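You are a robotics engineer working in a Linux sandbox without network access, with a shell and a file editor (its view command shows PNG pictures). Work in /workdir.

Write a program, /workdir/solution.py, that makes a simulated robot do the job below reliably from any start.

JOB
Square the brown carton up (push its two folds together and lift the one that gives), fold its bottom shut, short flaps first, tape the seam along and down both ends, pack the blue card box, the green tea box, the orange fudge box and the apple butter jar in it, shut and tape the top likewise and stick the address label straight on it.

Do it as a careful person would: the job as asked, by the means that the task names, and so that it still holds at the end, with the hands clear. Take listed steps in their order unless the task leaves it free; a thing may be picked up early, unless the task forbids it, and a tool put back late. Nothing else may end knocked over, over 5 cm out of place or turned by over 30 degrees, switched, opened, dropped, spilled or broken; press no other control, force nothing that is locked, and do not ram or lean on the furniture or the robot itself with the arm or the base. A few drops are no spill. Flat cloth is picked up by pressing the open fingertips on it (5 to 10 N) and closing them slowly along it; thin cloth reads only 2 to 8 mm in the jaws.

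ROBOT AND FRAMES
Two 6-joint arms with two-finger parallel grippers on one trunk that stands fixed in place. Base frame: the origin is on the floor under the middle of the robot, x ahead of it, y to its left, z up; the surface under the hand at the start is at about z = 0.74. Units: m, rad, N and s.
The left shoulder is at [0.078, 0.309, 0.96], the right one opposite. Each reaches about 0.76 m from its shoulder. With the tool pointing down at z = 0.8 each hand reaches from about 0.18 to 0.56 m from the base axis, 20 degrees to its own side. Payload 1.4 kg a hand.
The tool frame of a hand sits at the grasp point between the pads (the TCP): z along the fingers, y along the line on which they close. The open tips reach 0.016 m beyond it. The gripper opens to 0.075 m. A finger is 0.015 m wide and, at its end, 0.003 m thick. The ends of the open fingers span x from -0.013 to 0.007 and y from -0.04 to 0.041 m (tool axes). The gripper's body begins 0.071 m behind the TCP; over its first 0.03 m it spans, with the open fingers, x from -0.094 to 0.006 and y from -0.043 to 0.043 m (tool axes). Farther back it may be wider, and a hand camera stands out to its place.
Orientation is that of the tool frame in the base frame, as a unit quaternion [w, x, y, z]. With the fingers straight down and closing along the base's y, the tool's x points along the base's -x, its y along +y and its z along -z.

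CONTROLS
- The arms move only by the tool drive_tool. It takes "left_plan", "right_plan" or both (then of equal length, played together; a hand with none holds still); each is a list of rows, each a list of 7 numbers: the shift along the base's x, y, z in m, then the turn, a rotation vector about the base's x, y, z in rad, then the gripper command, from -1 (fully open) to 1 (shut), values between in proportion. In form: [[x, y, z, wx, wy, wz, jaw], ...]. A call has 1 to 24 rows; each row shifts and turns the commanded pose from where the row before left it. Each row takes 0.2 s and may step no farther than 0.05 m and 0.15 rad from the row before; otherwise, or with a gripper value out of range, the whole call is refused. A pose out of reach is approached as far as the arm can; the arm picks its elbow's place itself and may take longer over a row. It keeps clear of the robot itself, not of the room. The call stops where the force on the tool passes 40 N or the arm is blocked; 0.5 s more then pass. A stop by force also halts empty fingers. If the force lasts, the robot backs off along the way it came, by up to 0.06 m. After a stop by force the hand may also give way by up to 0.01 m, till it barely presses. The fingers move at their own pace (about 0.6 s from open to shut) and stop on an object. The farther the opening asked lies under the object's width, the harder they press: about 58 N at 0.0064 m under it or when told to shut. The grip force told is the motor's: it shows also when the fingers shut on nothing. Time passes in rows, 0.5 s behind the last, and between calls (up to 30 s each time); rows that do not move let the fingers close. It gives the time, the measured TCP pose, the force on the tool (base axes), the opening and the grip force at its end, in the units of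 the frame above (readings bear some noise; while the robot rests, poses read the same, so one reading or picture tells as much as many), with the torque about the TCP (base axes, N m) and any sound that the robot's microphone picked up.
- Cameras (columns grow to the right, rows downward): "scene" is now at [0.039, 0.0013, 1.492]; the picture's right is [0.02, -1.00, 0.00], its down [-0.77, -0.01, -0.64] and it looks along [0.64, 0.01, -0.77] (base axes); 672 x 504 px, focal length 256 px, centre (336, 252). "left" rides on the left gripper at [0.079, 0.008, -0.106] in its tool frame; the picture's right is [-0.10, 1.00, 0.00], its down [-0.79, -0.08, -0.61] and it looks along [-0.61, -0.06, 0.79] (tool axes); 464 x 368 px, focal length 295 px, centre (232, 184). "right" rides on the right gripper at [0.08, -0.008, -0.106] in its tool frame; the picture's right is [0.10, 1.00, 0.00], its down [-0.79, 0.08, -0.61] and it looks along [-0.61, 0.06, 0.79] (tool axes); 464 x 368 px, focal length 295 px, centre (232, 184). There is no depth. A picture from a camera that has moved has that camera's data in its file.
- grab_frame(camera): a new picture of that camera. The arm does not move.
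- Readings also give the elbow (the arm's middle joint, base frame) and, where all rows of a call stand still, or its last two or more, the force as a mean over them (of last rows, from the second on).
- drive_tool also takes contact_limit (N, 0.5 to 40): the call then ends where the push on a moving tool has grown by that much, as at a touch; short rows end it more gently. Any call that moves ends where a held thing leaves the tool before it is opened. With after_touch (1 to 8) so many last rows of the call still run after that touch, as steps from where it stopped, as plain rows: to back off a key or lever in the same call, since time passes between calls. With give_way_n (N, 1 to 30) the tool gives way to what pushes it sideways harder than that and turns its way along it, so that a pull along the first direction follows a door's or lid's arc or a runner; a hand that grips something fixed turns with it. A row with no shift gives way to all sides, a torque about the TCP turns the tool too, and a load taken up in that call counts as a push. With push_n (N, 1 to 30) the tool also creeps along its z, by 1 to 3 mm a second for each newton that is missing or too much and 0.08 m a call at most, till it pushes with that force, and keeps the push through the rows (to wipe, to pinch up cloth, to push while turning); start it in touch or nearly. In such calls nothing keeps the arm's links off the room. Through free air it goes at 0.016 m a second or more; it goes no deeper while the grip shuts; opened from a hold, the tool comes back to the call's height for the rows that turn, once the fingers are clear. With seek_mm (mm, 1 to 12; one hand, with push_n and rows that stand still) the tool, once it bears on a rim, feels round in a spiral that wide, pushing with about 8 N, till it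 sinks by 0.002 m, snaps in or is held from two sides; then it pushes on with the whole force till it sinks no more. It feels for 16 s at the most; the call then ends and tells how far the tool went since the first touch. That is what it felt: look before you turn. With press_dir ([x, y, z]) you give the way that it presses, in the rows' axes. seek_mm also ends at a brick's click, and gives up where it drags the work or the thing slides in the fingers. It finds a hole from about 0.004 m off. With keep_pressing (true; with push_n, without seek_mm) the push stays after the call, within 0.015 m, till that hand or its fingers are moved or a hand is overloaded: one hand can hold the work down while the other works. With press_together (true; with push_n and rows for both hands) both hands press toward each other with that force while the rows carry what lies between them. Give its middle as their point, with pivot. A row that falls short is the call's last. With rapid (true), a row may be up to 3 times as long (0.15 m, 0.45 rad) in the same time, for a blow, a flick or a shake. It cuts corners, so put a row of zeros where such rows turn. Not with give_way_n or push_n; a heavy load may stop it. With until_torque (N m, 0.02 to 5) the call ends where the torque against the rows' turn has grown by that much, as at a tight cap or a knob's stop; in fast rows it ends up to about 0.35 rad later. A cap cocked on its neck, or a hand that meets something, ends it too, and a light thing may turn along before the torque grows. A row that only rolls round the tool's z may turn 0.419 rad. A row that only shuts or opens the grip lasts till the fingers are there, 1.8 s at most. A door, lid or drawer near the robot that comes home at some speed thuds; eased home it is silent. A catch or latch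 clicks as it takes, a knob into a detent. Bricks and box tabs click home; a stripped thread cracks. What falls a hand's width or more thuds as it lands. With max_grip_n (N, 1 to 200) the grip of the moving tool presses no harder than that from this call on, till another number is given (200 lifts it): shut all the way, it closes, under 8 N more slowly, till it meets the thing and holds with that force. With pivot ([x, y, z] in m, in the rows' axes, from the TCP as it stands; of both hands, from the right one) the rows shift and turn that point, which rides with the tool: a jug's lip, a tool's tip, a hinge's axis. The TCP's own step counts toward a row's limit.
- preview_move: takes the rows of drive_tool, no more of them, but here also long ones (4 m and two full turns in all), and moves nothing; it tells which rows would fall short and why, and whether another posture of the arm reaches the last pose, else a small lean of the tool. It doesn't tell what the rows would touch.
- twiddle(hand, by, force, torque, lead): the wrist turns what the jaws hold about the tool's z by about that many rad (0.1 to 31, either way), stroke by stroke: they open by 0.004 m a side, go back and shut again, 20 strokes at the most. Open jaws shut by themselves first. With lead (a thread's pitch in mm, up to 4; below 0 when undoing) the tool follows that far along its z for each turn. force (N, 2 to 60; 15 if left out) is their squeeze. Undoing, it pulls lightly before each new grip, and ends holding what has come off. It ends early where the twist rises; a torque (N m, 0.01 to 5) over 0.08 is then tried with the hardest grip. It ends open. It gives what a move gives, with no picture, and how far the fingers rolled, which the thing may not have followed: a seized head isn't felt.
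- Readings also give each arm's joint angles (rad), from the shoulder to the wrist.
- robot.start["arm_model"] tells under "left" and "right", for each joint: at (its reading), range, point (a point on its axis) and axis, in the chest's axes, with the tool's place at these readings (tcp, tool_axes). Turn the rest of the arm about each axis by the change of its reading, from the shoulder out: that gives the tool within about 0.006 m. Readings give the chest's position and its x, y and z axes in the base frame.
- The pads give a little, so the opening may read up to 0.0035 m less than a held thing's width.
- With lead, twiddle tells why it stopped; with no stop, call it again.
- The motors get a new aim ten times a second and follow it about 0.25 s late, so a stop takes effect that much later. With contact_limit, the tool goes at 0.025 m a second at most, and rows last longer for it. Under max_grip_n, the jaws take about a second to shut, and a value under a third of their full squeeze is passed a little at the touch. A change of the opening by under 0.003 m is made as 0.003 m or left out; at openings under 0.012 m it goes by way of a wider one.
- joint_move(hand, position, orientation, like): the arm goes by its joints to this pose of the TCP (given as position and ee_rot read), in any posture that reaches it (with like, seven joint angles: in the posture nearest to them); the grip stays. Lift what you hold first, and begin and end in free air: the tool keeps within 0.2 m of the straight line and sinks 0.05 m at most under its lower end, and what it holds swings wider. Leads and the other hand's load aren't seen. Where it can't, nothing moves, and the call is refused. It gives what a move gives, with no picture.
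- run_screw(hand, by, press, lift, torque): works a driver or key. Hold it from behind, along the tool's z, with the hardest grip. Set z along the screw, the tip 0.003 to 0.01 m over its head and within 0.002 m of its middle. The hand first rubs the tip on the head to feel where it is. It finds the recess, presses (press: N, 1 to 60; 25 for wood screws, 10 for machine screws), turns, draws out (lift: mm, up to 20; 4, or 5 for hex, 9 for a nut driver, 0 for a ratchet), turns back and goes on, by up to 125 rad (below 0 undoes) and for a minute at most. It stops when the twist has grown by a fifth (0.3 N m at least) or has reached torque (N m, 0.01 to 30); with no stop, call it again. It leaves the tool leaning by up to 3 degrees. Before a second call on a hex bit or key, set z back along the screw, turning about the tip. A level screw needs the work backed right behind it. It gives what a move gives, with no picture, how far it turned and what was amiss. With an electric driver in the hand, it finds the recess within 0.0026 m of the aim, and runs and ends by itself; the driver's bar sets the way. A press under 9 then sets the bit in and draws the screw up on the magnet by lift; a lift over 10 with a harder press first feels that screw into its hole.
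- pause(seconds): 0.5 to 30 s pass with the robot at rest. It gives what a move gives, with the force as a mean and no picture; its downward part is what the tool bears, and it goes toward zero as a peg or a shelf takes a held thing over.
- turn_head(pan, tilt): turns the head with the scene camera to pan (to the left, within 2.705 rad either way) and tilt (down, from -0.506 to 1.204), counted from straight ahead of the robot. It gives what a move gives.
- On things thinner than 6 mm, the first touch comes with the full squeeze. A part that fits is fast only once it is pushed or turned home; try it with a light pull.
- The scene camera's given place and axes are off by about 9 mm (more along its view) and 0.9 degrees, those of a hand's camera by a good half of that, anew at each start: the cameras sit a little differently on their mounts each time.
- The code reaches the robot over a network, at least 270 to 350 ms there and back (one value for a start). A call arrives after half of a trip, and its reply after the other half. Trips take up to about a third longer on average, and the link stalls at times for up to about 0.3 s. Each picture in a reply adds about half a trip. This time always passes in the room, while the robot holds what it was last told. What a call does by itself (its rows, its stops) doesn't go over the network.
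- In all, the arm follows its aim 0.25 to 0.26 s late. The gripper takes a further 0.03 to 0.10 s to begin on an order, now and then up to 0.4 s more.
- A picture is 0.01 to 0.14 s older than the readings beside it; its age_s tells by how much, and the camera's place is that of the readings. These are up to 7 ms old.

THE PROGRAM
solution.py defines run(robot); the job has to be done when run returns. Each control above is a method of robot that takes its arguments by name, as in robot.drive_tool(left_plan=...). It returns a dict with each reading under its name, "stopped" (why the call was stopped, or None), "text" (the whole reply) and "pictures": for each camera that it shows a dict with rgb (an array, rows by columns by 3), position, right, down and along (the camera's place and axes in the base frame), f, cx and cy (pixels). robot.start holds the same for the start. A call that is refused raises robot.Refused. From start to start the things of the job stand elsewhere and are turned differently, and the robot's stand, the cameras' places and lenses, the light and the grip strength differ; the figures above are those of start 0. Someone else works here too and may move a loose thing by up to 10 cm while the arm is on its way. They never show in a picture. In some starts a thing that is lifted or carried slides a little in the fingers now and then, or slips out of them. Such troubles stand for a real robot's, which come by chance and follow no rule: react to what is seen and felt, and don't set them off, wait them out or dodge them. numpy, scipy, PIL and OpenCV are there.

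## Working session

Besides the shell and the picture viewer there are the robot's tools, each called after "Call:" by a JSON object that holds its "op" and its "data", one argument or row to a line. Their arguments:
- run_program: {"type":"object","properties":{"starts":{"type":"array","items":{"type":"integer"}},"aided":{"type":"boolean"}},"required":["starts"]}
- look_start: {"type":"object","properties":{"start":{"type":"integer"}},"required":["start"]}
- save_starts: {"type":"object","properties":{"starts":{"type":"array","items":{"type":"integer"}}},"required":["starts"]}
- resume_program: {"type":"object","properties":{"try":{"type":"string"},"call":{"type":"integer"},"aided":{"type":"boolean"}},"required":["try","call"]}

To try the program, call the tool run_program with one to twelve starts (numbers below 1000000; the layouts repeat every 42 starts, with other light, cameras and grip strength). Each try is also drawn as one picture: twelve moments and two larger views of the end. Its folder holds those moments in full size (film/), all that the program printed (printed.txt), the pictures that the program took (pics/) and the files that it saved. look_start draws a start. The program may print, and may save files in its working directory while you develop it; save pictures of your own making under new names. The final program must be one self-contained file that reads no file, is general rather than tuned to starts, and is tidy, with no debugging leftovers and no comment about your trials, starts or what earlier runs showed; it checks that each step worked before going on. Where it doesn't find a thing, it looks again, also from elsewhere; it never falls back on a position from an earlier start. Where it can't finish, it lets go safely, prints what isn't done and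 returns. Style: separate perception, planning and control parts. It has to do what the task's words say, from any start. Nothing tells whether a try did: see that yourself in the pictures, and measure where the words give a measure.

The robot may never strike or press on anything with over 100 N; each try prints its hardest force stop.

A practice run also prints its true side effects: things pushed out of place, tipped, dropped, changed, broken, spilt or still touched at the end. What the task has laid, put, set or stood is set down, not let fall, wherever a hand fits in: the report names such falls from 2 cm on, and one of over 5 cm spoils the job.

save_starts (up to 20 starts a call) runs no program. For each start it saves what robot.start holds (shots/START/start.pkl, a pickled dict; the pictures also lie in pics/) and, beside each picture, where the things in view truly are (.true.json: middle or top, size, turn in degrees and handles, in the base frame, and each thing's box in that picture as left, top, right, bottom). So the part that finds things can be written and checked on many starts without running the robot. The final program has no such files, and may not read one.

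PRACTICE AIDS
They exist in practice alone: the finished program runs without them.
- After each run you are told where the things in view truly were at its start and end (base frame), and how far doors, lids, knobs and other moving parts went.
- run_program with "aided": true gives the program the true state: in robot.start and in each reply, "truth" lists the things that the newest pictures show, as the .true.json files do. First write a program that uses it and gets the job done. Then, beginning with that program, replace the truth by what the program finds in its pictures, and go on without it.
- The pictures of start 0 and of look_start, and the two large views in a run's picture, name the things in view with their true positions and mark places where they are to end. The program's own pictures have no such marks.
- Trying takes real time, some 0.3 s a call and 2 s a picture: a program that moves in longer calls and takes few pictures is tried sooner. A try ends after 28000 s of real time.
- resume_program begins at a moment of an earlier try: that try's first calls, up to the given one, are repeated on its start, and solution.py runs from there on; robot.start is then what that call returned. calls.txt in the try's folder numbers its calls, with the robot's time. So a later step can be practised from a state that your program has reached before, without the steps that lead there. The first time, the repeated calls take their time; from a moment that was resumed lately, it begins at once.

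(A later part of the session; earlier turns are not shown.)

```bash
cd /workdir; cp -r src src_106; cat /tmp/places.txt | tail -14; cat src/80_job.py
```

```text
28  L671,207 c3 45 -17   0 | 44 -11  38 | 47 -13  10 | 47 -11  38      g1 q3 60 -53  30 clear aL pack bGOA 13s
29 P L608,211 c3 44 -15  -5 | 44 -11  38 | 47 -13  10 | 45 -13  34      g1 q3 50 -53  40 clear aL pack bGOA 16s
30  L644,219 c2 46 -17   0 | 44 -11  38 | 47 -13  10 | 47 -11  38      g1 q3 60 -53  30 clear oL pack bGOA 13s
31 P L601,217 c5 43 -17   0 | 44 -11  38 | 47 -13  10 | 45 -13  34      g1 q5 55 -58  20 clear  pack bGOA 13s
32  L733,194 c3 45 -13  -5 | 44 -11  38 | 47 -13  10 | 47 -13  38      q3 g2 65 -53  30 clear aRbL pack BGOA 14s
33  L642,230 c2 46 -17   0 | 44 -11  38 | 47 -13  10 | 47 -11  38      q3 g2 55 -61  20 clear aLoL pack bGOA 13s
34  L695,188 c5 45 -17  -5 | 44 -11  38 | 47 -13  10 | 47 -11  38      g1 q5 53 -58  20 clear aL pack bGOA 15s
35 P L640,201 c2 46 -17   0 | 44 -11  38 | 47 -13  10 | 47 -11  38      g1 q3 60 -53  30 clear aL pack BGOA 14s
36 P L588,208 c7 42 -15   0 | 42 -13  34 | 47 -13  10 | 44 -11  34      g1 q7 58 -53  40 clear aLbL pack BGOa 18s
37  L649,215 c3 45 -15   5 | 44 -11  38 | 47 -13  10 | 47 -11  38      q3 g2 58 -63  20 clear bRaR pack bGOA 13s
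38  L759,179 c2 45 -17  -5 | 44 -11  38 | 47 -13  10 | 47 -13  38      g1 q2 60 -61  20 clear bL*aL pack BGOA 13s
39  L703,181 c3 45 -17   0 | 44 -11  38 | 47 -13  10 | 47 -11  38      g1 q3 60 -56  30 clear aL pack BGOA 15s
40 P L640,232 c5 45 -19  -5 | 44 -11  38 | 47 -15  10 | 47 -13  38      q5 g2 58 -63  20 clear aL pack bGOA 19s
41  L669,202 c5 45 -23 -10 | 44 -11  38 | 47 -15  20 | 47 -13  38      q5 g2 58 -66  20 clear gLoLbL pack bGOA 62s
# ======================================================================================
# The job
# ======================================================================================

class Job:
    """The steps of the job. Each looks, acts and checks, and can be begun again after a setback."""

    TRIES = 5
    SQUARE = 83                         # the least angle between the walls that will do
    GOODS_GRIP, LABEL_GRIP = 12, 20
    HALF_FOLDED = 25                    # the angle guessed for a flap that has got away from the finger
    ROOMY, MOST_PUSH = 0.64, 0.036      # how far off the leaflet should stand, and how far it may be pushed

    def __init__(self, robot):
        self.driver = Driver(robot)
        self.eye = Eye(self.driver)
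        self.scene = self.first_scene = self.places = None
        self.wall_taped = False                 # the right wall, where the strip begins, can't be seen
        self.sprung = {}                        # angles to which the flaps go back if the hands let go
        self.carried = {}                       # for a hand: what it carries, and the paths to put that back

    def steps(self):
        return {'check the arms against the camera': self.calibrate,
                'find the things': self.survey,
                'make room': self.make_room,
                'square the carton': self.square,
                'stand it bottom up': lambda: self.stand(self.places.upturned),
                'lay the tape gun ready': self.ready_gun,
                'fold the bottom shut': lambda: self.fold(self.places.upturned),
                'tape the bottom': self.tape,
                'lay it on its side': self.tumble,
                'stand it upright': lambda: self.stand(self.places.upright),
                **{f'pack the {name}': lambda name=name: self.pack(name) for name in STOWAGE},
                'fold the top shut': lambda: self.fold(self.places.upright),
                'tape the top': self.tape,
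                'stick the label on': self.label,
                'put the tape gun back': self.return_gun}

    def run(self):
        names = list(self.steps())
        for name, step in self.steps().items():
            if not self.attempt(name, step):
                print('Not done: ' + '; '.join(names[names.index(name):]) + '.')
                return
        self.park()
        print('The carton is packed, taped and labelled.')

    def attempt(self, name, step):
        for _ in range(self.TRIES):
            try:
                step()
                return True
            except Setback as setback:
                print(f'Trying to {name}: {setback}.')
                self.recover()
        return False

    def recover(self):
        """Put down what the hands hold, let go and get clear."""
        if self.sprung:
            self.sprung, self.scene.carton = {}, replace(self.scene.carton, **self.sprung)
        for action in (self.let_go, self.back_off, self.put_down, self.park):
            for arm in ARMS:
                try:
                    action(arm)
                except Setback as setback:
                    print(f'Getting the {arm.name} hand clear: {setback}.')

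    def let_go(self, arm):
        """Stop pushing, and open jaws that pinch something which is not being carried."""
        driver = self.driver
        driver.relax(arm)
        if driver.gap(arm) < 0.01:
            self.carried.pop(arm, None)
            driver.unload(arm)
        if arm not in self.carried and driver.key[arm].gaps[0] == 0 and driver.gap(arm) > 0.001:
            driver.grip(arm, min(driver.gap(arm) + 0.03, OPEN))

    def back_off(self, arm):
        driver = self.driver
        if not driver.is_parked(arm):
            driver.follow(plan_retreat(driver.here(arm), self.room().beside(driver.here(other(arm)))), step=0.015)

    def room(self, *without):
        carried = [thing for thing, _, _ in self.carried.values()]
        return self.scene.room(*without, *carried) if self.scene else UNKNOWN_ROOM

    def park(self, *arms):
        for arm in arms or (RIGHT, LEFT):
            if not self.driver.is_parked(arm):
                self.go(posture(arm, Arm.PARKED))

    def go(self, *paths):
        for path in paths:
            self.driver.travel(path, self.room())

    def look(self, *shapes, **free):
        """Find the carton with the arms out of the way."""
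        self.park()
        return self.eye.carton(shapes or [self.scene.carton], **free)

    def calibrate(self):
        self.park()
        self.eye.calibrate()

    def survey(self):
        self.scene = self.eye.survey()
        self.first_scene = replace(self.scene)

    # ---- Carrying ----

    def pick_up(self, thing, take, lift, width, force):
        """Take a thing that reads so wide in the jaws and lift it."""
        driver, arm = self.driver, take.arm
        self.go(take)
        self.eye.confirm(thing, arm if isinstance(thing, Good) else None)
        driver.follow(take, step=0.012, every=4, steer=[arm], guard=0.02)
        driver.settle(arm)
        self.carried[arm] = thing, lift[:1] + replace(take[-1:], gaps=0, held=lift.held), take[::-1]
        if abs(driver.grip(arm, 0, force) - width) > 0.008:
            raise Setback(f'the {thing.name} is not in the jaws')
        driver.relax(arm)
        if isinstance(thing, Gun):
            driver.load[arm] = Gun.WEIGHT, driver.pose(arm).local(thing.frame.place(Gun.CENTRE))
        driver.follow(lift)
        if abs(driver.gap(arm) - width) > 0.008:
            raise Setback(f'the {thing.name} has slipped')

    def put_down(self, arm, *paths):
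        """Set down what a hand carries, at the end of the given way or else where it was taken."""
        driver = self.driver
        if arm not in self.carried:
            return
        thing, *back = self.carried[arm]
        lower, leave = paths or back
        if length(driver.where(arm, NIL) - lower.tcp()[0]) > 0.03:
            self.go(lower)
        driver.follow(lower.shifted(0.004 * UP), step=0.012, every=4, steer=[arm], guard=0.03 * isinstance(thing, Good))
        driver.settle(arm, within=0.012)        # this presses a gun flat that has tipped in the jaws
        driver.follow(replace(lower[-1:], pushes=downward(4)), step=0.004)
        driver.unload(arm)
        driver.relax(arm)
        del self.carried[arm]
        driver.grip(arm, leave.gaps[0])
        driver.follow(leave[1:], step=0.015)

    def move(self, good, target, plan):
        take, lift, lower, leave = plan
        self.pick_up(good, take, lift, good.size[1], self.GOODS_GRIP)
        self.go(lower)
        self.put_down(take.arm, lower, leave)
        self.scene.goods[good.name] = target
        self.park()
        self.scene.goods[good.name] = self.eye.thing(target)

    def slide_gun(self, target):
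        driver, scene = self.driver, self.scene
        self.park()
        gun = scene.gun = self.eye.thing(scene.gun)
        if gun.is_near(target, 0.02, 6):
            return
        take, slide, leave = plan_gun_slide(gun, target, self.room(gun))
        self.go(take)
        self.eye.confirm(gun)
        driver.follow(take, step=0.012, every=4, steer=[RIGHT], guard=0.02)
        driver.settle(RIGHT)
        if abs(driver.grip(RIGHT, 0) - Gun.HANDLE) > 0.008:
            driver.grip(RIGHT, GUN_GAP)
            raise Setback('the tape gun is not in the jaws')
        driver.follow(slide, step=0.012, every=6, steer=[RIGHT])
        driver.relax(RIGHT)
        driver.grip(RIGHT, GUN_GAP)
        driver.follow(leave[1:])
        scene.gun = target
        self.park()
        gun = scene.gun = self.eye.thing(target)
        if not gun.is_near(target, 0.03, 12):
            raise Setback('the tape gun is not at its place')

    def return_gun(self):
        self.slide_gun(plan_gun_return(self.scene.gun, self.first_scene.gun, self.room(self.scene.gun)))

    def clear(self, needed, *but):
        """Move the goods that stand where space is needed or where the hands will not get at them later."""
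        scene, goods, carton = self.scene, self.scene.goods, self.places.upright
        for name in sorted(goods, key=lambda name: -goods[name].y):
            good = goods[name]
            if good not in but and (in_the_way(good, needed) or not is_feasible(plan_fetching, good, scene, carton)):
                self.park()
                good = goods[name] = self.eye.thing(good)
                self.move(good, *plan_clearing(good, scene, needed, carton))

    def push_leaflet(self):
        """Push the leaflet back a little if it leaves the carton no room to open."""
        driver, scene = self.driver, self.scene
        distance = min(self.ROOMY, self.first_scene.leaflet.x + self.MOST_PUSH) - scene.leaflet.x
        if distance < 0.01:
            return
        try:
            meet, push = plan_leaflet_push(scene.leaflet, distance, self.room(scene.leaflet))
        except Setback:
            return
        self.go(meet)
        driver.follow(meet)
        driver.settle(RIGHT)
        scene.leaflet = replace(scene.leaflet, x=scene.leaflet.x + distance)
        driver.follow(push[:1], step=0.005, every=3, steer=[RIGHT], guard=0.03)
        driver.relax(RIGHT)
        driver.follow(push[1:])
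        self.park()
        scene.leaflet, scene.brown_print = self.eye.leaflet(scene.table)

    def make_room(self):
        scene = self.scene
        if not self.places:
            self.push_leaflet()
            self.places = choose_places(scene)
        self.clear(self.places.needed)
        self.look()
        scene.gun = self.eye.thing(scene.gun, self.eye.latest)
        try:
            target = plan_gun_clearing(scene, self.places)
        except Setback:                         # the carton may lie in the gun's way
            self.place_flat(scene.carton)
            target = plan_gun_clearing(scene, self.places)
        if target is not scene.gun:
            self.slide_gun(target)

    def ready_gun(self):
        """Bring the gun to where it can be taken up, and draw it nearer first if its handle is too far off."""
        driver, scene = self.driver, self.scene
        for _ in range(3):
            self.park()
            gun = scene.gun = self.eye.thing(scene.gun)
            with suppress(Setback):
                target = plan_gun_parking(scene, self.places.sealing, self.places.upturned)
                break
            behind, pull = plan_gun_pull(gun, self.room(gun))
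            self.go(behind)
            self.eye.confirm(gun)
            driver.follow(behind, step=0.012, every=4, steer=[RIGHT], guard=0.02)
            driver.follow(pull, step=0.008)
        else:
            raise Setback('the tape gun is out of reach')
        if target is not gun:
            self.slide_gun(target)

    # ---- Erecting ----

    def drag(self, flat, paths):
        """Slide the flat carton under the fingertips."""
        driver, arms = self.driver, [path.arm for path in paths]
        self.go(*paths)
        self.eye.confirm(flat)
        driver.follow(*[path[:2] for path in paths], step=0.015, every=3, steer=arms)
        driver.follow(*[path[2:-2] for path in paths], step=0.008, every=3, press=arms)
        driver.follow(*[path[[-3] * 3] for path in paths], every=1, press=arms)
        driver.relax(*arms)
        driver.follow(*[path[-1:] for path in paths])

    def place_flat(self, flat):
        """Bring the carton to its place for squaring, as far as can be, and tell where it has got to."""
        for _ in range(3):
            target = replace(self.places.flat, shear=flat.shear)
            if flat.shear > 40 or flat.is_near(target, 0.018, 5):
                break
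            try:
                plan = plan_drag(flat, target, self.room(flat))
            except Setback:
                break
            self.drag(flat, plan.paths)
            flat = self.look(target, flat)
        return flat

    def look_opened(self):
        """Find the lying carton, however far it has opened."""
        carton = self.look(*[replace(self.scene.carton, shear=shear) for shear in (2, 45, 90)], shear=4)
        if carton.shear < 6:
            carton = self.scene.carton = replace(carton, shear=2)
        return carton

    def pin(self, flat, land, nudge, pin, leave):
        """Feel for the table, then for the ledge by which the lower flap juts out, and press on that.

        Tell by how much the ledge is off the planned one.
        """
        driver, amends = self.driver, NIL
        for _ in range(4):
            driver.follow(land[:2], step=0.01, every=3, steer=[LEFT])
            driver.follow(land[2:], step=0.003)
            table = driver.where(LEFT)[2]
            shift = amends + (table - TABLE_Z + 0.0005) * UP
            driver.follow(nudge[:1].shifted(shift), step=0.004)
            driver.follow(nudge[1:].shifted(shift), step=0.004, every=1, steer=[LEFT])
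            shift = shift - driver.error(LEFT) * (1, 1, 0)
            driver.follow(pin.shifted(shift), step=0.004)
            layers = round((driver.where(LEFT)[2] - table) / (Carton.CARD + 0.0004) + 0.15)
            if layers == 1:
                return shift
            amends = amends + (flat.frame.along(0.006, 0, 0.002) if layers < 1 else -0.002 * UP)
            driver.relax(LEFT)
            driver.follow(leave[:2].shifted(shift), step=0.01)
        raise Setback('the fingertip does not find the lower flap')
< truncated lines 319-328 >
...e)
        along, across = flat.frame.axes.T[:2]
        ahead = (NUDGE + pinned @ along) * along
        driver.follow(meet[:3].shifted(ahead), step=0.01, every=3, steer=[RIGHT])
        driver.follow(meet[3:].shifted(ahead), step=0.003)
        slid = 0.002 - driver.error(RIGHT) @ across
        if slid > 0.024:
            raise Setback('the carton slides away')
        self.scene.carton = replace(flat, shear=90)
        driver.bear(arc.shifted(ahead + slid * across), guard=0.035, keep=1)
        driver.pause(15)
        driver.relax(RIGHT)
        driver.follow(back.shifted(ahead + slid * across))
        driver.relax(LEFT)
        driver.follow(leave.shifted(pinned), step=0.01)
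        if self.look_opened().shear < self.SQUARE:
            raise Setback('the carton is not square')

    def stand(self, target):
        driver, tube = self.driver, self.look()
        enter, hook, pinch, carry, land, leave = plan_raising(tube, target, self.room(tube))
        self.go(enter)
        self.eye.confirm(tube)
        driver.follow(enter, step=0.012, every=3, steer=[LEFT], guard=0.015)
        driver.follow(hook, step=0.015)
        driver.follow(pinch)
        driver.grip(LEFT, 0)
        driver.follow(carry, step=0.015, every=6, steer=[LEFT], guard=0.04)
        driver.follow(land, step=0.008, every=5, steer=[LEFT], guard=0.04)
        driver.relax(LEFT)
        driver.grip(LEFT, OPEN)
        driver.follow(leave, step=0.015)
        self.scene.carton = replace(target, shear=tube.shear)
        if not self.look(self.scene.carton, tube, **({} if tube.tail_shut else dict(shear=2))).standing:
            raise Setback('the carton does not stand')

    def clamp(self, plan):
        """Take the carton by its ends through a plan's moves."""
        driver = self.driver
        clamps, moves, releases = (plan.paths[i::3] for i in range(3))
        self.go(*clamps)
        self.eye.confirm(self.scene.carton)
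        driver.follow(*[path[:2] for path in clamps], step=0.015)
        driver.settle(*ARMS)
        driver.follow(*[path[2:] for path in clamps], step=0.006)
        driver.follow(*moves, step=0.008)
        driver.follow(*releases, step=0.01)

    def tumble(self):
        carton = self.look()
        target, _ = plan_turning(carton, self.places.upright, self.scene.table, self.room(carton))
        self.clamp(plan_tumble(carton, target, self.room(carton)))
        self.scene.carton = target
        if self.look(target, carton).standing:
            raise Setback('the carton has not gone over')

    # ---- Sealing ----

    def steady(self, target):
        """Hold the open carton at its place with the right hand; tell the way to let go of it."""
        driver, carton = self.driver, self.scene.carton
        target = replace(carton, x=target.x, y=target.y, yaw=target.yaw)
        take, slide, turn, leave = plan_steadying(carton, target, self.room(carton))
        self.go(take)
        self.eye.confirm(carton)
        driver.follow(take, step=0.012, every=3, steer=[RIGHT], guard=0.015)
        driver.settle(RIGHT)
        if not 0.001 < driver.grip(RIGHT, 0) < 0.007:
            raise Setback('the flap is not in the jaws')
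        driver.follow(slide, step=0.01, every=6, steer=[RIGHT])
        driver.follow(turn, step=0.012, every=4, steer=[RIGHT])
        self.sprung['right'] = 20
        self.eye.carton([steadied(target)])
        return leave

    def folded(self, **sprung):
        self.sprung.update(sprung)
        self.scene.carton = replace(self.scene.carton, **dict.fromkeys(sprung, 90))

    def bend(self, name, path):
        """Push a flap over; if that fails, it is left part way."""
        self.sprung[name] = self.HALF_FOLDED
        self.driver.bear(path)

    def fold_short_flaps(self, place):
        """The left hand is left holding its flap down; the right one stays down by itself."""
        driver, scene = self.driver, self.scene
        let_go = self.steady(place) if scene.carton.left < 45 else None
        left_in, left_fold, left_hold, right_in, right_fold, overbend, right_out = plan_short_flaps(
            scene.carton, self.room(scene.carton), driver.here(RIGHT))
        self.go(left_in)
        driver.follow(left_in, step=0.015)
        driver.settle(LEFT, within=0.002)
        self.bend('left', left_fold)
        self.folded(left=66)
        driver.follow(left_hold, step=0.004, guard=0.03)
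        if let_go:
            driver.relax(RIGHT)
            driver.follow(let_go, step=0.008)
        if scene.carton.right < 90:
            self.go(right_in)
            driver.follow(right_in, step=0.015)
            self.bend('right', right_fold)
            driver.follow(overbend, step=0.014, every=1, steer=[RIGHT], guard=0.035)
            driver.settle(RIGHT, within=0.004, tries=3)
            driver.pause(8)
            self.folded(right=90)
            driver.relax(RIGHT)
            driver.follow(right_out)
            self.park(RIGHT)
        self.eye.carton([scene.carton])

    def fold_near_flap(self, way_in, fold):
        self.go(way_in)
        self.eye.confirm(self.scene.carton)
        self.driver.follow(way_in, step=0.015)
        self.bend('near', fold)
        self.folded(left=90, near=SPRUNG)

    def crease_near_flap(self):
        driver, carton = self.driver, self.scene.carton
        way_in, fold, _, way_out = plan_near_flap(carton, self.room(carton), driver.here(LEFT))
        self.fold_near_flap(way_in, fold)
        driver.relax(RIGHT)
        driver.follow(way_out)
        self.scene.carton = replace(self.scene.carton, near=SPRUNG)
        self.park(RIGHT)
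        self.eye.carton([self.scene.carton])

    def fold_long_flaps(self):
        """The left hand is left holding both down."""
        driver, carton = self.driver, self.scene.carton
        near_in, near_fold, near_hold, near_out, far_in, far_fold, hold = plan_long_flaps(
            carton, self.room(carton), driver.here(LEFT))
        if driver.is_parked(LEFT):
            self.go(far_in)
        self.fold_near_flap(near_in, near_fold)
        driver.follow(near_hold, step=0.004, every=2, press=[RIGHT])
        driver.relax(LEFT)
        driver.follow(far_in, step=0.012, every=3, steer=[LEFT])
        self.bend('far', far_fold)
        self.folded(far=SPRUNG)
        driver.follow(hold, step=0.004, every=2, press=[LEFT], guard=0.025)
        driver.relax(RIGHT)
        driver.follow(near_out)

    def fold(self, place):
        carton, self.wall_taped = self.scene.carton, False
        carton = self.look(*[replace(carton, **{name: angle}) for name in SHUT for angle in (0, self.HALF_FOLDED, 50)
                             if getattr(carton, name) == self.HALF_FOLDED])
        if carton.near < 45:
            self.fold_short_flaps(place)
            self.crease_near_flap()
        self.fold_long_flaps()
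        self.check_shut()

    def check_shut(self):
        self.park(RIGHT)
        if not is_shut(self.eye.view(), self.scene.carton):
            self.sprung['far'] = self.HALF_FOLDED
            raise Setback('the far flap is not down')

    def hold_flaps(self, carton):
        """Press the folded flaps down again."""
        driver = self.driver
        hold, = plan_holding(carton, self.room(carton))
        self.go(hold)
        self.eye.confirm(carton)
        driver.follow(hold[:2], step=0.012)
        driver.settle(LEFT)
        driver.follow(hold[2:], step=0.005)
        self.folded(near=SPRUNG, far=SPRUNG)
        driver.follow(hold[[-1] * 2], every=1, press=[LEFT])
        self.check_shut()

    def is_sealed(self):
        scene = self.scene
        shut = replace(self.look(scene.carton, replace(scene.carton, **SHUT)), **SHUT)
        if self.wall_taped and is_taped(self.eye.latest, shut):
            scene.carton = shut
        return scene.carton is shut

    def tape(self):
        driver, scene = self.driver, self.scene
        if not self.sprung:
            self.ready_gun()
            if scene.carton.far < 45:
                self.fold(scene.carton)
            elif self.is_sealed():
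                return
            else:
                self.hold_flaps(scene.carton)
        view = self.eye.view()
        carton, gun = self.eye.carton([scene.carton], view), self.eye.thing(scene.gun, view)
        scene.gun = gun
        take, lift = plan_gun_lift(gun, self.room(gun))
        room = self.room(gun, carton)
        showing = plan_taping(carton, GUN_GRASP, room).paths[0]
        self.pick_up(gun, take, lift, Gun.HANDLE, 200)
        self.go(showing)
        self.roll_tape(plan_taping(carton, self.eye.gun_grasp(view), room))
        self.put_down(RIGHT)
        if not self.is_sealed():
            raise Setback('the tape has not stuck all the way')

    def roll(self, path, **options):
        steering = {'press' if path.pushes.any() else 'steer': [RIGHT]}
        self.driver.follow(path, step=0.007, every=2, **steering, **options)

    def roll_wall(self, path, **options):
        """Lest the carton slide, the left hand bears down harder and takes up half of the push."""
        driver, hold = self.driver, self.driver.key[LEFT]
        driver.follow(replace(hold, pushes=downward(24) - path.pushes[0] / 2))
        driver.heard.clear()
        self.roll(path, **options)
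        driver.relax(RIGHT)
        driver.follow(hold)

    def begin_strip(self, start, touch, wall):
        """Roll up the right wall till the tape is heard to stick; it rips off the roll as it does.

        Tell how far off its path the roller has met the wall, and how far the carton has slid since.
        """
        driver, inward, rips = self.driver, self.scene.carton.frame.axes[:, 1], 0
        for harder, enough in ((1, 2), (1.25, 2), (1.5, 1)):
            driver.follow(start, step=0.012, every=3, steer=[RIGHT])
            driver.follow(touch, every=1, press=[RIGHT])
            felt = driver.felt(RIGHT)
            self.roll_wall(replace(wall, pushes=harder * wall.pushes).shifted(felt))
            slid = max(0, (driver.where(RIGHT, wall.spot) - wall.points[-1] - felt) @ inward - 0.005) * inward
            rips += driver.heard['rip'] - driver.heard['snap']
            if rips >= enough or length(slid) > 0.01:
                break
        self.wall_taped |= rips > 0
        return felt, slid

    def roll_tape(self, plan):
        """Lay one strip. The roller feels for the first wall and the top, since the gun is long and the wrist soft."""
        driver = self.driver
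        approach, touch, wall, corner, first, second, over, down, leave, press = plan
        driver.follow(approach, step=0.012, every=3, steer=[RIGHT])
        self.eye.confirm(self.scene.carton)
        felt, slid = self.begin_strip(approach[-1:], touch, wall)
        felt, press = felt + slid, press.shifted(slid)
        self.scene.carton = replace(self.scene.carton, x=self.scene.carton.x + slid[0], y=self.scene.carton.y + slid[1])
        self.roll(corner.shifted(felt))
        self.roll(first.shifted(felt), guard=0.035)
        self.sprung = {}
        driver.relax(LEFT)
        self.back_off(LEFT)
        self.go(press)
        driver.follow(press, step=0.008)
        self.roll(second.shifted(felt), guard=0.035)
        felt = felt + driver.felt(RIGHT)
        self.roll(over.shifted(felt))
        self.roll_wall(down.shifted(felt), until='snap')
        driver.follow(leave.shifted(slid), step=0.015)
        driver.relax(LEFT)
        driver.follow(press[:1])

    # ---- Packing and labelling ----

    def peek(self, thing):
        """A view from close above a thing's place, by the right hand's camera."""
        self.go(*plan_peek(thing.frame.origin, self.room()))
        return self.eye.hand_view(RIGHT)

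    def locate(self, good):
        """Where a good is on the table, or None if it is in the carton."""
        for look in (self.eye.view, lambda: self.peek(good)):
            with suppress(Setback):
                return self.eye.thing(good, look())
        if not is_packed(self.peek(self.scene.carton), good, self.scene.carton):
            raise Setback(f'the {good.name} is not to be seen')

    def fetch(self, good):
        """Bring a good to where the right hand can take it, and tell where it has got to."""
        try:
            passing = plan_passing(good, self.scene)
        except Setback:
            self.clear(stage(self.scene.table), good)
            passing = plan_passing(good, self.scene)
        self.move(good, *passing)
        return self.scene.goods[good.name]

    def pack(self, name):
        scene, carton = self.scene, self.look()
        good = scene.goods[name] = self.locate(scene.goods[name])
        if good:
            try:
                plan = plan_packing(good, carton, self.room(good, carton))
            except Setback:
                good = self.fetch(good)
                plan = plan_packing(good, carton, self.room(good, carton))
            take, lift, way_in, way_out = plan
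            self.pick_up(good, take, lift, good.size[1], self.GOODS_GRIP)
            self.go(way_in)
            self.eye.confirm(carton)
            self.put_down(RIGHT, way_in, way_out)
            if not is_packed(self.eye.hand_view(RIGHT), good, carton):
                raise Setback(f'the {name} is not in the carton')
        del scene.goods[name]

    def lay_label(self, carton):
        driver, scene = self.driver, self.scene
        feeder = scene.feeder = self.eye.thing(scene.feeder)
        loaded = top_light(self.eye.latest, feeder)
        if loaded < 0.6:
            raise Setback('the label is not to be seen')
        take, draw, lay, leave, dab = plan_labelling(feeder, carton, self.room(feeder, carton))
        self.go(take)
        self.eye.confirm(feeder)
        self.eye.confirm(carton)
        driver.follow(take[:2])
        driver.settle(LEFT)
        driver.follow(take[2:], step=0.008, every=2, steer=[LEFT], guard=0.015)
        driver.grip(LEFT, 0, self.LABEL_GRIP)
        driver.follow(draw, step=0.01)
        self.go(lay)
        if top_light(self.eye.view(), feeder) > 0.85 * loaded:
            raise Setback('the label has stayed on the feeder')
        driver.follow(lay, step=0.008, every=2, steer=[LEFT])
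        self.go(dab)
        driver.follow(dab[:4], step=0.008)
        driver.grip(LEFT, leave.gaps[0])
        driver.follow(leave, step=0.01)
        driver.follow(dab[4:], step=0.01)

    def label(self):
        carton = self.look()
        if not find_label(self.eye.latest, carton):
            self.lay_label(carton)
            carton = self.look()
        label = find_label(self.eye.latest, carton)
        if not label:
            raise Setback('the label is not on the carton')
        dabs, = plan_smoothing(label, carton, self.room(carton))
        self.go(dabs)
        self.eye.confirm(carton)
        self.driver.follow(dabs, step=0.012)
        if abs(label.yaw - carton.yaw) > 8:
            print('The label is not quite straight.')


def run(robot):
    Job(robot).run()
```

```bash
cd /workdir; cat src/70_control.py src/75_eye.py
```

```text
# ======================================================================================
# Control
# ======================================================================================

class Driver:
    """Moves the arms along paths. A push is made by aiming beyond the place with the soft joints."""

    def __init__(self, robot):
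        self.robot = robot
        self.reading = dict(robot.start)
        self.heard = Counter()
        self.aim = {arm: self.read_pose(arm) for arm in ARMS}       # what the robot has last been told
        self.key = {arm: Path(arm, self.where(arm), self.pose(arm).axes, self.gap(arm)) for arm in ARMS}
        self.bias, self.give = dict.fromkeys(ARMS, NIL), dict.fromkeys(ARMS, NIL)
        self.load = dict.fromkeys(ARMS)         # weight and its centre in the tool frame
        self.bracing = None                     # the arm that takes up the other's push, till the next move

    def joints(self, arm):
        return np.array(self.reading[f'{arm.name}_joint angles'])[[0, 1, 3, 4, 5, 6]]

    def pose(self, arm):
        return Frame(*arm.chain(self.joints(arm))[:2])

    def read_pose(self, arm):
        """The pose as the robot reckons it, in which its rows count."""
        w, x, y, z = self.reading[f'{arm.name}_ee_rot']
        return Frame(V(*self.reading[f'{arm.name}_position']), Rotation.from_quat([x, y, z, w]).as_matrix())

    def gap(self, arm):
        return self.reading[f'{arm.name}_finger_gap']

    def is_parked(self, arm):
        return np.abs(self.joints(arm) - Arm.PARKED).max() < 0.15

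    def where(self, arm, spot=TIP):
        return self.pose(arm).place(spot)

    def here(self, arm):
        """The hand's measured pose as a path of one key."""
        key, pose = self.key[arm], self.pose(arm)
        return replace(key, points=pose.place(key.spot), turns=pose.axes, pushes=NIL)

    def error(self, arm):
        """From where the hand's spot is to where it should be."""
        key = self.key[arm]
        return key.points[0] - self.where(arm, key.spot)

    def restart(self, arm):
        """Go on from where the hand is."""
        self.key[arm], self.bias[arm], self.give[arm] = self.here(arm), NIL, NIL

    def call(self, name, **arguments):
        try:
            reply = getattr(self.robot, name)(**arguments)
        except self.robot.Refused as refusal:
            raise Setback(f'{name} was refused: {refusal}') from None
        self.reading.update(reply)
        self.heard.update((reply.get('heard') or '').split(', '))
        return reply

    def pause(self, seconds):
        self.call('pause', seconds=seconds)

    def command(self, paths, **options):
        """Send the keys of the paths, which are close together, as rows."""
        if self.bracing and all(path.arm is not self.bracing for path in paths):
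            paths = [*paths, self.key[self.bracing][[0] * len(paths[0])]]
        courses, self.bracing = {}, None
        for path in paths:
            arm = path.arm
            joints = replace(path, pushes=path.pushes + self.bias[arm]).aims()[0]
            if self.load[arm]:
                weight, centre = self.load[arm]
                joints = joints + weight * arm.jacobian(path.joints()[0], centre)[..., 2] / Arm.STIFFNESS
            tcp, turns = arm.ideal(joints.clip(Arm.LOW + (0.02, 0.02, 0.4, 0.02, 0.1, 0.02), Arm.HIGH - 0.02))[:2]
            courses[arm] = (Path(arm, self.aim[arm].origin, self.aim[arm].axes, path.gaps[0], spot=NIL)
                            + Path(arm, tcp, turns, path.gaps, spot=NIL))
        counts = np.max([course.steps(0.048) for course in courses.values()], 0)
        courses = {arm: course[:1] + course.divided(counts) for arm, course in courses.items()}
        for first in range(0, counts.sum(), 24):
            plans = {}
            for arm, course in courses.items():
                part = course[first:first + 25]
                plans[f'{arm.name}_plan'] = np.c_[np.diff(part.points, axis=0),
                                                  turn_between(part.turns[:-1], part.turns[1:]),
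                                                  np.clip(1 - 2 * part.gaps[1:] / OPEN, -1, 1)].tolist()
            reply = self.call('drive_tool', **plans, **options)
            if reply['stopped']:
                for arm in ARMS:
                    self.aim[arm] = self.read_pose(arm)
                    self.restart(arm)
                raise Setback(reply['stopped'])
            short = re.findall(r'(\w+) hand out of reach.*?row (\d+).*?short by ([\d.]+) m and ([\d.]+) rad', reply['text'])
            for arm, course in courses.items():
                self.note_aim(arm, course[first:first + 25], short)
            if short:
                raise Setback(f'the {short[0][0]} arm fell short')
        for path in paths:
            self.key[path.arm] = path[-1:].shifted(-self.give[path.arm])

    def note_aim(self, arm, rows, short):
        """The robot's aim stays where the rows got to; a row that falls short is the last, and is gone only in part."""
        if short:
            rows = rows[:int(short[0][1]) + 1]
            self.restart(arm)
        shift, turn = rows.points[-2] - rows.points[-1], turn_between(rows.turns[-1], rows.turns[-2])
        lacking = max([0, *(min(max(float(metres) / (length(shift) + 1e-3), float(angle) / (length(turn) + 0.05)), 1)
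                            for name, _, metres, angle in short if name == arm.name)])
        self.aim[arm] = Frame(rows.points[-1] + lacking * shift, turn_of(lacking * turn) @ rows.turns[-1])

    def follow(self, *paths, step=0.02, every=200, steer=(), press=(), guard=None, until=None):
        """Go along the paths together, looking at the readings after every so many rows.

        Arms in steer are brought back to their paths. Arms in press are steered across their push
        and go along it as far as it takes to keep it up. A lag over guard is a setback, and the
        sound named in until ends the move.
        """
        courses = [self.key[path.arm] + path for path in paths]
        if any(course[1:].joints()[1].min() < -0.02 for course in courses):
            raise Setback('the move is out of reach')
        counts = np.max([course.steps(step) for course in courses], 0)
        courses = [course.divided(counts) for course in courses]
        for first in range(0, counts.sum(), every):
            for course in courses:
                self.swing_bias(course.arm, course.pushes[first])
            self.command([course[first:first + every].shifted(self.give[course.arm]) for course in courses])
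            for path in paths:
                if guard and length(self.error(path.arm)) > guard:
                    raise Setback(f'the {path.arm.name} hand met something')
                if path.arm in steer or path.arm in press:
                    self.correct(path.arm, path.arm in press)
            if until in self.heard:
                break

    def bear(self, path, guard=0.025, keep=0.6):
        """Push a stiff crease along a path, and wait where it lags. The other hand takes up the push.

        Of what had to be added to the push at one key, only a share is kept for the next.
        """
        arm, holder = path.arm, other(path.arm)
        course = self.key[arm] + path
        course = course.divided(course.steps(0.012))
        self.felt(holder)
        held = self.key[holder].shifted(-self.error(holder) * (1, 1, 0))
        share = 0.8 * (length(held.pushes[0]) > 1 or 0.001 < self.gap(holder) < 0.01)
        for key in (course[i:i + 1] for i in range(len(course))):
            self.swing_bias(arm, key.pushes[0])
            self.bias[arm] = keep * self.bias[arm]
            for _ in range(4):
                back = share * (key.pushes + self.bias[arm]) * (1, 1, 0)
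                self.command([key, replace(held, pushes=held.pushes - back)])
                self.bracing, self.key[holder], lag = holder, held, length(self.error(arm))
                self.correct(arm)
                self.correct(holder, pressing=True)
                self.give[holder] = NIL
                if lag < 0.009:
                    break
            if lag > guard:
                raise Setback(f'the {arm.name} hand met something')

    def swing_bias(self, arm, push):
        """What a push has lacked turns along with it."""
        before = self.key[arm].pushes[0]
        if min(length(before), length(push)) > 1 and before @ push > 0:
            self.bias[arm] = turn_of(np.cross(before, push) / length(before) / length(push)) @ self.bias[arm]

    def correct(self, arm, pressing=False):
        key, error = self.key[arm], self.error(arm)
        directions = np.eye(3)
        self.give[arm] = NIL
        if pressing and length(key.pushes[0]) > 1:
            normal, *across = np.linalg.svd(key.pushes)[2]
            directions = np.array(across)
            self.bias[arm] = self.bias[arm] - normal * (self.bias[arm] @ normal)
            self.give[arm] = -normal * np.clip(error @ normal, -0.025, 0.025)
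        jacobian = arm.jacobian(self.joints(arm), key.spot) @ directions.T
        softness = jacobian.T @ (jacobian / Arm.STIFFNESS[:, None])
        bias = self.bias[arm] + 0.6 * np.linalg.solve(softness, directions @ error) @ directions
        self.bias[arm] = bias * min(1, (4 if pressing else 7) / max(length(bias), 1e-9))

    def felt(self, arm):
        """How far off its path a pressing hand has met the surface; it goes on from there."""
        give, self.give[arm] = self.give[arm], NIL
        self.key[arm] = self.key[arm].shifted(give)
        return give

    def settle(self, *arms, within=0.0015, tries=5):
        """Work off what friction leaves between free hands and their places."""
        for _ in range(tries):
            off = [arm for arm in arms if length(self.error(arm)) > within]
            if not off:
                break
            for arm in off:
                self.correct(arm)
            self.command([self.key[arm] for arm in off])

    def relax(self, *arms):
        """Stop pushing and stay where the hands are."""
        for arm in arms:
            self.bias[arm] = self.give[arm] = NIL
            self.key[arm] = replace(self.here(arm), pushes=self.key[arm].pushes)
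        self.follow(*[self.here(arm) for arm in arms])

    def unload(self, arm):
        self.load[arm], self.key[arm] = None, replace(self.key[arm], held=None)

    def grip(self, arm, gap, force=200):
        """Move the fingers alone and tell the opening that they come to."""
        self.key[arm] = replace(self.key[arm], gaps=gap)
        jaw = float(np.clip(1 - 2 * gap / OPEN, -1, 1))
        self.call('drive_tool', **{f'{arm.name}_plan': [[0] * 6 + [jaw]]}, max_grip_n=force)
        return self.gap(arm)

    def travel(self, path, room):
        """Go through free air to the first key of a path."""
        arm, goal = path.arm, replace(path[:1], pushes=NIL)
        room = room.solid().beside(self.here(other(arm)))
        gap = max(goal.gaps[0], self.gap(arm)) if goal.held is None else self.gap(arm)
        postures = [self.joints(arm), *room.route(arm, self.joints(arm), goal.joints()[0][0], gap, goal.held)]
        stride = 0.11 if goal.held is None else 0.07
        joints = np.concatenate([[*np.linspace(a, b, int(np.abs(b - a).max() / stride) + 2)[1:], b]
                                 for a, b in zip(postures, postures[1:])])
        tcp, turns = arm.chain(joints)[:2]
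        clear = np.r_[room.clearance(arm, joints[:-1], gap) > 0.025, True]
        gaps = np.where(clear.cumsum() > 0, goal.gaps[0], self.key[arm].gaps[0])    # the jaws wait till they are clear
        self.bias[arm] = self.give[arm] = NIL
        self.command([replace(goal, points=tcp + turns @ goal.spot, turns=turns, gaps=gaps)])
        pose, aim = self.read_pose(arm), self.aim[arm]
        off, skew = pose.origin - aim.origin, turn_between(aim.axes, pose.axes)
        if goal.held is None and length(off) < 0.04:
            share = 0.9 if length(off) > 0.008 or length(skew) > 0.06 else 0.3
            self.aim[arm] = Frame(aim.origin + share * off, turn_of(share * skew) @ aim.axes)


class Eye:
    """Takes the pictures and keeps the scene up to date."""

    HEAD = ((0, 1.05), (-0.4, 0.95), (0.4, 0.95))

    def __init__(self, driver):
        self.driver = driver
        self.calibration = Calibration()
        self.scene = self.head = self.latest = None
        self.doubted = {}
        self.whites = {'scene': [], 'left': [], 'right': []}

    def picture(self, camera):
        return self.driver.call('grab_frame', camera=camera)['pictures'][camera]

    def balanced(self, name, camera, picture):
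        """A view whose colours go by the table's in all pictures of the named camera so far."""
        rgb = np.asarray(picture['rgb'])
        self.whites[name].append(table_colour(camera, rgb))
        return View(camera, rgb, np.median(self.whites[name], 0))

    def view(self, head=HEAD[0]):
        """A new view by the scene camera, in which the robot counts as not seen."""
        if head != self.head:
            self.driver.call('turn_head', pan=head[0], tilt=head[1])
            self.head = head
        picture = self.picture('scene')
        self.mount = Camera.of(picture)
        view = self.latest = self.balanced('scene', self.calibration.camera(self.mount), picture)
        view.hidden |= view.mask([PLATFORM.corners()], 2)
        for arm in ARMS:
            view.hide(*arm.balls(self.driver.joints(arm), self.driver.gap(arm)))
        return view

    def hand_view(self, arm):
        picture = self.picture(arm.name)
        camera, read, true = Camera.of(picture), self.driver.read_pose(arm), self.driver.pose(arm)
        camera = replace(camera, origin=true.place(read.local(camera.origin)), axes=true.axes @ read.axes.T @ camera.axes)
        view = self.balanced(arm.name, camera, picture)
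        centres, radii = arm.balls(self.driver.joints(arm), self.driver.gap(arm))
        view.hide(centres[:len(HAND) - 5], radii[:len(HAND) - 5] - 0.004)
        return view

    def find(self, name, finder, view):
        """What the finder finds in the given view or, failing that, in new ones."""
        for head in (None, *self.HEAD):
            if thing := finder(self.view(head) if head else view):
                return thing
        raise Setback(f'the {name} is not to be seen')

    def calibrate(self):
        """Show each fingertip to the scene camera in the postures that tell most."""
        driver, calibration, empty = self.driver, self.calibration, self.view()
        table = self.find('table', find_table, empty)
        leaflet = self.leaflet(table, empty)[0]
        room = Room([table.frame.box((0, -0.7, 0), (0.7, 0.7, 0.075)), *leaflet.boxes()], [])
        empty.hidden |= ~empty.mask(table.hulls())
        for arm in ARMS:
            postures, seen = showing_postures(arm, empty, room.beside(driver.here(other(arm)))), 0
            while seen < 8 and len(postures):
                joints = postures[np.linalg.det(calibration.doubt(self.mount, arm, postures)).argmax()]
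                postures = postures[length(postures - joints) > 0.4]
                driver.travel(posture(arm, joints), room)
                view, sighting = self.view(), (self.mount, arm, driver.joints(arm))
                reach = int(3.5 * np.sqrt(calibration.doubt(*sighting).diagonal().max())) + 2
                if (pixel := find_fingertip(view, empty, driver.pose(arm), reach)) is not None:
                    calibration.add(pixel, *sighting)
                    seen += 1
            driver.travel(posture(arm, Arm.PARKED), room)

    def survey(self):
        view = self.view()
        table = self.find('table', find_table, view)
        scene = self.scene = Scene(table, *self.leaflet(table, view))
        scene.feeder = self.thing(Feeder(0, 0, 0), view)
        scene.gun = self.thing(Gun(0, 0, 0), view)
        for good in GOODS:
            scene.goods[good.name] = self.thing(good, view)
        self.carton([Carton(0.45, -0.15, 0)], view=view)
        return scene

    def leaflet(self, table, view=None):
        """The leaflet, and the points on it that look like card."""
        leaflet = self.find('leaflet', lambda view: find_leaflet(view, table), view or self.view())
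        return leaflet, brown_print(self.latest, leaflet)

    def thing(self, thing, view=None):
        """Where a good, the feeder or the gun is now."""
        scene, carton = self.scene, self.scene.carton
        others = [good for good in scene.goods.values() if good.name != thing.name]

        def finder(view):
            covered = view.mask(scene.leaflet.hulls() + ([carton.mouth()] if carton and carton.standing else []))
            return find_thing(view, thing, lambda place: scene.table.inset(place) > 0 and not covered[view.pixels(place)]
                              and all(length((place - good.frame.origin)[:2]) > 0.035 for good in others))
        return self.find(thing.name, finder, view or self.view())

    def carton(self, shapes, view=None, **free):
        self.scene.carton = self.find('carton', lambda view: find_carton(view, self.scene, shapes, free),
                                      view or self.view())
        return self.scene.carton

    def confirm(self, thing, arm=None):
        """Make sure, with the hands at it, that a thing has not been moved; by a hand's camera if one is named.

        A doubt is not raised again about a thing that a clear look has since found at the same place.
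        """
        view, most = (self.hand_view(arm), 0.018) if arm else (self.view(), 0.014)
        before = self.doubted.pop(thing.name, None)
        if has_moved(view, self.scene, thing, most) and not (before and before.apart(thing) < 0.005):
            self.doubted[thing.name] = thing
            raise Setback(f'the {thing.name} seems to have been moved')

    def gun_grasp(self, before):
        """The right tool's frame in that of the gun that it holds."""
        gun = find_held_gun(self.view(), before, HeldGun(self.driver.pose(RIGHT), GUN_GRASP))
        if not gun:
            raise Setback('the tape gun is not to be seen in the hand')
        return gun.grasp
```

```bash
cd /workdir; sed -n '/^def packing_grasp/,$p' src/60_scripts.py | head -150; grep -n "^def \|^class \|^[A-Z_]* =" src/60_scripts.py
```

```text
def packing_grasp(good, spin):
    grasp = good_grasp(good, spin, 0, deepest=0.014)
    return Frame(grasp.at(-STOWAGE[good.name][1], 0, 0), grasp.axes)


def plan_stowing(good, carton, room):
    """The right hand, which fits the carton only lengthwise, enters at the middle and goes over to a wall."""
    across, jut, lean, under = STOWAGE[good.name]
    floor = 0.008 + sum(below.size[2] for below in GOODS if below.name == under) + good.size[1] / 2 * sind(lean)
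    over = Carton.WALL + Carton.FLAP + 0.025 - floor
    more, = choices((0, 6, 12, 18))

    def phase(gap, shares, rises):
        leans = lean * np.interp(rises, (0.07, over), (1, 0.4)) + more * ramp(rises, 0.03, over)
        frames = carton.frame.child(vectors(across * shares, 0.01 + jut, floor + rises), Ry(-leans) @ Rz(-90))
        return room, grasping(RIGHT, frames, packing_grasp(good, 0), gap, 0)
    return choose((more / 12) ** 2, phase(0, V(0.3, 0.4, 1, 1), V(over, 0.07, 0.03, 0)),
                  phase(good.size[1] + 0.01, V(1, 1, 0.4, 0.3) - V(0, 0.01, 0, 0) * lean, V(0, 0.025, 0.07, over)))


def plan_packing(good, carton, room):
    """Take a good from the table and stow it."""
    spin, = choices(range(0, 360, 30) if good.round else (0, 180))
    grasp, outside = packing_grasp(good, spin), room.holding(*carton.boxes())
    plan = choose(0 * spin, (outside, grasping(RIGHT, good.frame, grasp, min(OPEN, good.size[1] + 0.024), 0.07, 0)),
                  (outside, grasping(RIGHT, good.frame, grasp, 0, 0.07)))
    return with_held(plan + plan_stowing(good, carton, room), good)


def plan_labelling(feeder, carton, room):
    """The left hand draws the label off and lays it beside the seam; the right holds it while the left lets go."""
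    rim, top = carton.rim.child(V(0, 0, Carton.CARD / 2)), carton.boxes()
    askew, roll, half, lean = choices((0, 15, -15, 30, -30, 45), (-90, 90), (-1, 1), (78, 68, 58))
    hold = vectors(-LABEL[0] / 2 + 0.016, 0.018 * sind(askew) * 2, 0)

    def at_feeder(gap, back, up):
        turn = Rz(-askew) @ tilted(lean, 0, roll)
        points = hold + vectors(-np.array(back) * cosd(askew), np.array(back) * sind(askew), up)
        return room.holding(*top).touching(feeder.boxes()[0]), Path(LEFT, points, turn, gap).within(feeder.label())

    def at_carton(gap, back, up):
        label = rim.child(vectors(0.032 * half, 0.008, 0), Rz(-90))
        points = hold + vectors(-np.array(back) * cosd(askew), np.array(back) * sind(askew), up)
        return (room.holding(feeder.boxes()[0]).touching(*top),
                Path(LEFT, points, Rz(-askew) @ tilted(68, 0, roll), gap).within(label))
    plan = choose((askew / 15) ** 2 + (roll > 0) / 2 + ((78 - lean) / 10) ** 2,
                  at_feeder(0.026, (0.05, 0.036, 0), (0.03, 0, 0)),
                  at_feeder(0, (0.01, 0.03, 0.05, 0.05), (0.003, 0.013, 0.043, 0.11)),
                  at_carton(0, (-0.014, -0.014, -0.008, -0.003, 0), (0.11, 0.068, 0.04, 0.02, 0.007)),
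                  at_carton(0.009, (0, 0.03, 0.06), (0.011, 0.014, 0.06)))
    laid = plan.paths[2][-1:]
    spot = rim.at(np.sign(rim.local(laid.points[0])[0]) * 0.032, -0.025, 0)
    return plan + plan_dabs([spot], room.holding(feeder.boxes()[0]).touching(*top).beside(laid))


def plan_dabs(spots, room):
    """The right hand's shut fingers press on one spot after another; rubbing would drag the carton along."""
    lean, left, roll = choices((15, 30, 40, -30), (0, 15), (0, 45, 90, -45, -90))
    points = np.concatenate([spot + np.outer((0.018, 0.002, 0, 0, 0.002, 0.018), UP) for spot in spots])
    points[[0, -1], 2] += 0.025
    path = Path(RIGHT, points, tilted(lean, left, roll), 0, downward(np.tile((0, 0, 7, 8, 0, 0), len(spots))))
    return choose((lean / 60) ** 2, (room, path))


def plan_smoothing(label, carton, room):
    """Press the label down all over, from its middle outward."""
    along, across = np.repeat((-0.015, -0.045, 0.015, 0.045), 2), 0.022 * V(1, -1, -1, 1, 1, -1, -1, 1)
    return plan_dabs(label.frame.at(across, along, Carton.WALL + Carton.CARD), room.touching(*carton.boxes()))

5:UNKNOWN_ROOM = Room([BASE.box((0.1, -1, 0), (1.2, 1, 0.83)), BASE.box((0.56, -0.6, 0), (1.2, 0.1, 1.02))], [])
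8:def posture(arm, joints):
12:def showing_postures(arm, view, room):
25:def plan_retreat(here, room):
37:def tilted(lean, left=0.0, roll=0.0):
42:def downward(force):
46:def plan_peek(point, room):
53:def plan_leaflet_push(leaflet, distance, room):
63:def plan_drag(flat, target, room):
87:NUDGE = 0.008                           # how far the left fingertip pushes the carton as it finds the ledge
90:def plan_squaring(flat, room, most=137):
124:def plan_raising(tube, target, room, first=28):
161:def plan_ends(frames, room, rise=0.05):
180:def plan_tumble(carton, tube, room):
194:def flap_keys(outward, rest, angles, lever, along, clear=0.005, force=1.0):
212:def steadied(carton):
216:def plan_steadying(carton, target, room):
237:HOLD_GAP = 0.056
238:LONG_ARC = np.r_[-6, np.arange(0, 91, 10)]
239:SPRUNG = 53                             # the angle to which a folded long flap goes back
242:def plan_short_flaps(carton, room, *beside):
273:def plan_near_flap(carton, room, *beside):
294:def plan_long_flaps(carton, room, *beside):
311:def plan_holding(carton, room):
319:GUN_GRASP = Frame(V(-0.187, 0.0325, Gun.MIDDLE - 0.004), tilted(8, 0, 180))
320:GUN_GAP = 0.062
323:def in_hand(thing, grasp):
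328:def grasping(arm, frame, grasp, gap, *rises):
333:def plan_gun_lift(gun, room):
341:def plan_gun_slide(gun, target, room):
352:def plan_gun_pull(gun, room):
364:def plan_taping(carton, grasp, room):
398:def good_grasp(good, spin, lean, left=0.0, deepest=0.022):
404:def with_held(plan, good):
412:def plan_move(arm, good, target, room):
429:STOWAGE = {'blue card box': (0.04, 0, 20, None), 'green tea box': (-0.032, 0.012, 0, None),
433:def packing_grasp(good, spin):
438:def plan_stowing(good, carton, room):
453:def plan_packing(good, carton, room):
462:def plan_labelling(feeder, carton, room):
488:def plan_dabs(spots, room):
497:def plan_smoothing(label, carton, room):
```

```bash
cd /workdir; ls runs/106_start78; grep -v "^C \|^c " runs/106_start78/log.txt | cut -c1-200 | tail -40
```

```text
calls.pkl
calls.txt
checks.pkl
film
film.png
log.pkl
log.txt
pics
printed.txt
solution.py
 C 315 -185 18 ly s2 [0 0 0 0]  ~ -1,-4,1 
# make room 52 153s
Trying to make room: stopped in row 24 (left hand): the held thing left the tool; the commanded pose is now the measured one.
 C 315 -185 18 ly s2 [0 0 0 0]  ~ -1,-4,1 
# square the carton 129 321s
 C 315 -185 18 ly s2 [0 0 0 0]  ~ -1,-4,1 
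 C 423 -174 -2 ly s2 [0 0 0 0]  ~ -1,-3,0 
 C 442 -172 -7 ly s92 [0 2 0 0]  ~ -1,5,0 s92
# stand it bottom up 240 514s
 C 442 -172 -7 ly s92 [0 2 0 0]  ~ -1,5,0 
 C 440 -130 35 up s89 [0 0 0 0]  ~ -1,1,0 s89
# lay the tape gun ready 263 567s
# fold the bottom shut 264 567s
 C 440 -130 35 up s89 [0 0 0 0]  ~ -1,1,0 
 C 438 -133 34 up s89 [-0 38 1 0]  ~ 0,-1,1 
 C 436 -144 33 up s88 [-1 92 -0 110]  ~ 1,2,-0 
 C 438 -142 34 up s88 [47 92 -0 110]  ~ -1,2,-0 
# tape the bottom 384 771s
 C 440 -141 34 up s88 [90 92 90 90]  ~ -2,1,0 
 grasp 6.0 -2.0
 C 437 -139 34 up s90 [90 90 90 90]  ~ 1,-3,-0 
# lay it on its side 471 917s
 C 437 -139 34 up s90 [90 90 90 90]  ~ 1,-3,-0 
 C 469 -128 11 ly s90 [0 0 0 0]  ~ -0,-2,-1 
# stand it upright 488 966s
 C 469 -128 11 ly s90 [0 0 0 0]  ~ -0,-2,-1 
 C 455 -130 35 up s90 [0 0 0 0]  ~ -0,-2,0 
# pack the blue card box 511 1015s
 C 455 -130 35 up s90 [0 0 0 0]  ~ -0,-3,1 
 c 533 blue c MOVED -38,-69,-3 
Trying to pack the blue card box: moved.
 C 455 -130 35 up s90 [0 0 0 0]  ~ -0,-3,1 
Trying to pack the blue card box: stopped in row 3 (right hand): the held thing left the tool; the commanded pose is now the measured one.
 C 455 -130 35 up s90 [0 0 0 0]  ~ -0,-3,1 
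["right hand out of reach, approached as far as the arm can: row 3 (row 3: the arm would meet the robot's body; short by 0.006 m and 0.0 rad)"]
Trying to pack the blue card box: the right arm fell short.
 C 455 -130 35 up s90 [0 0 0 0]  ~ -0,-3,1 
["right hand out of reach, approached as far as the arm can: row 3 (row 3: the arm would meet the robot's body; short by 0.008 m and 0.0 rad)"]
Trying to pack the blue card box: the right arm fell short.
Not done: pack the blue card box; pack the green tea box; pack the orange fudge box; pack the apple butter jar; fold the top shut; tape the top; stick the label on; put the tape gun back.
```

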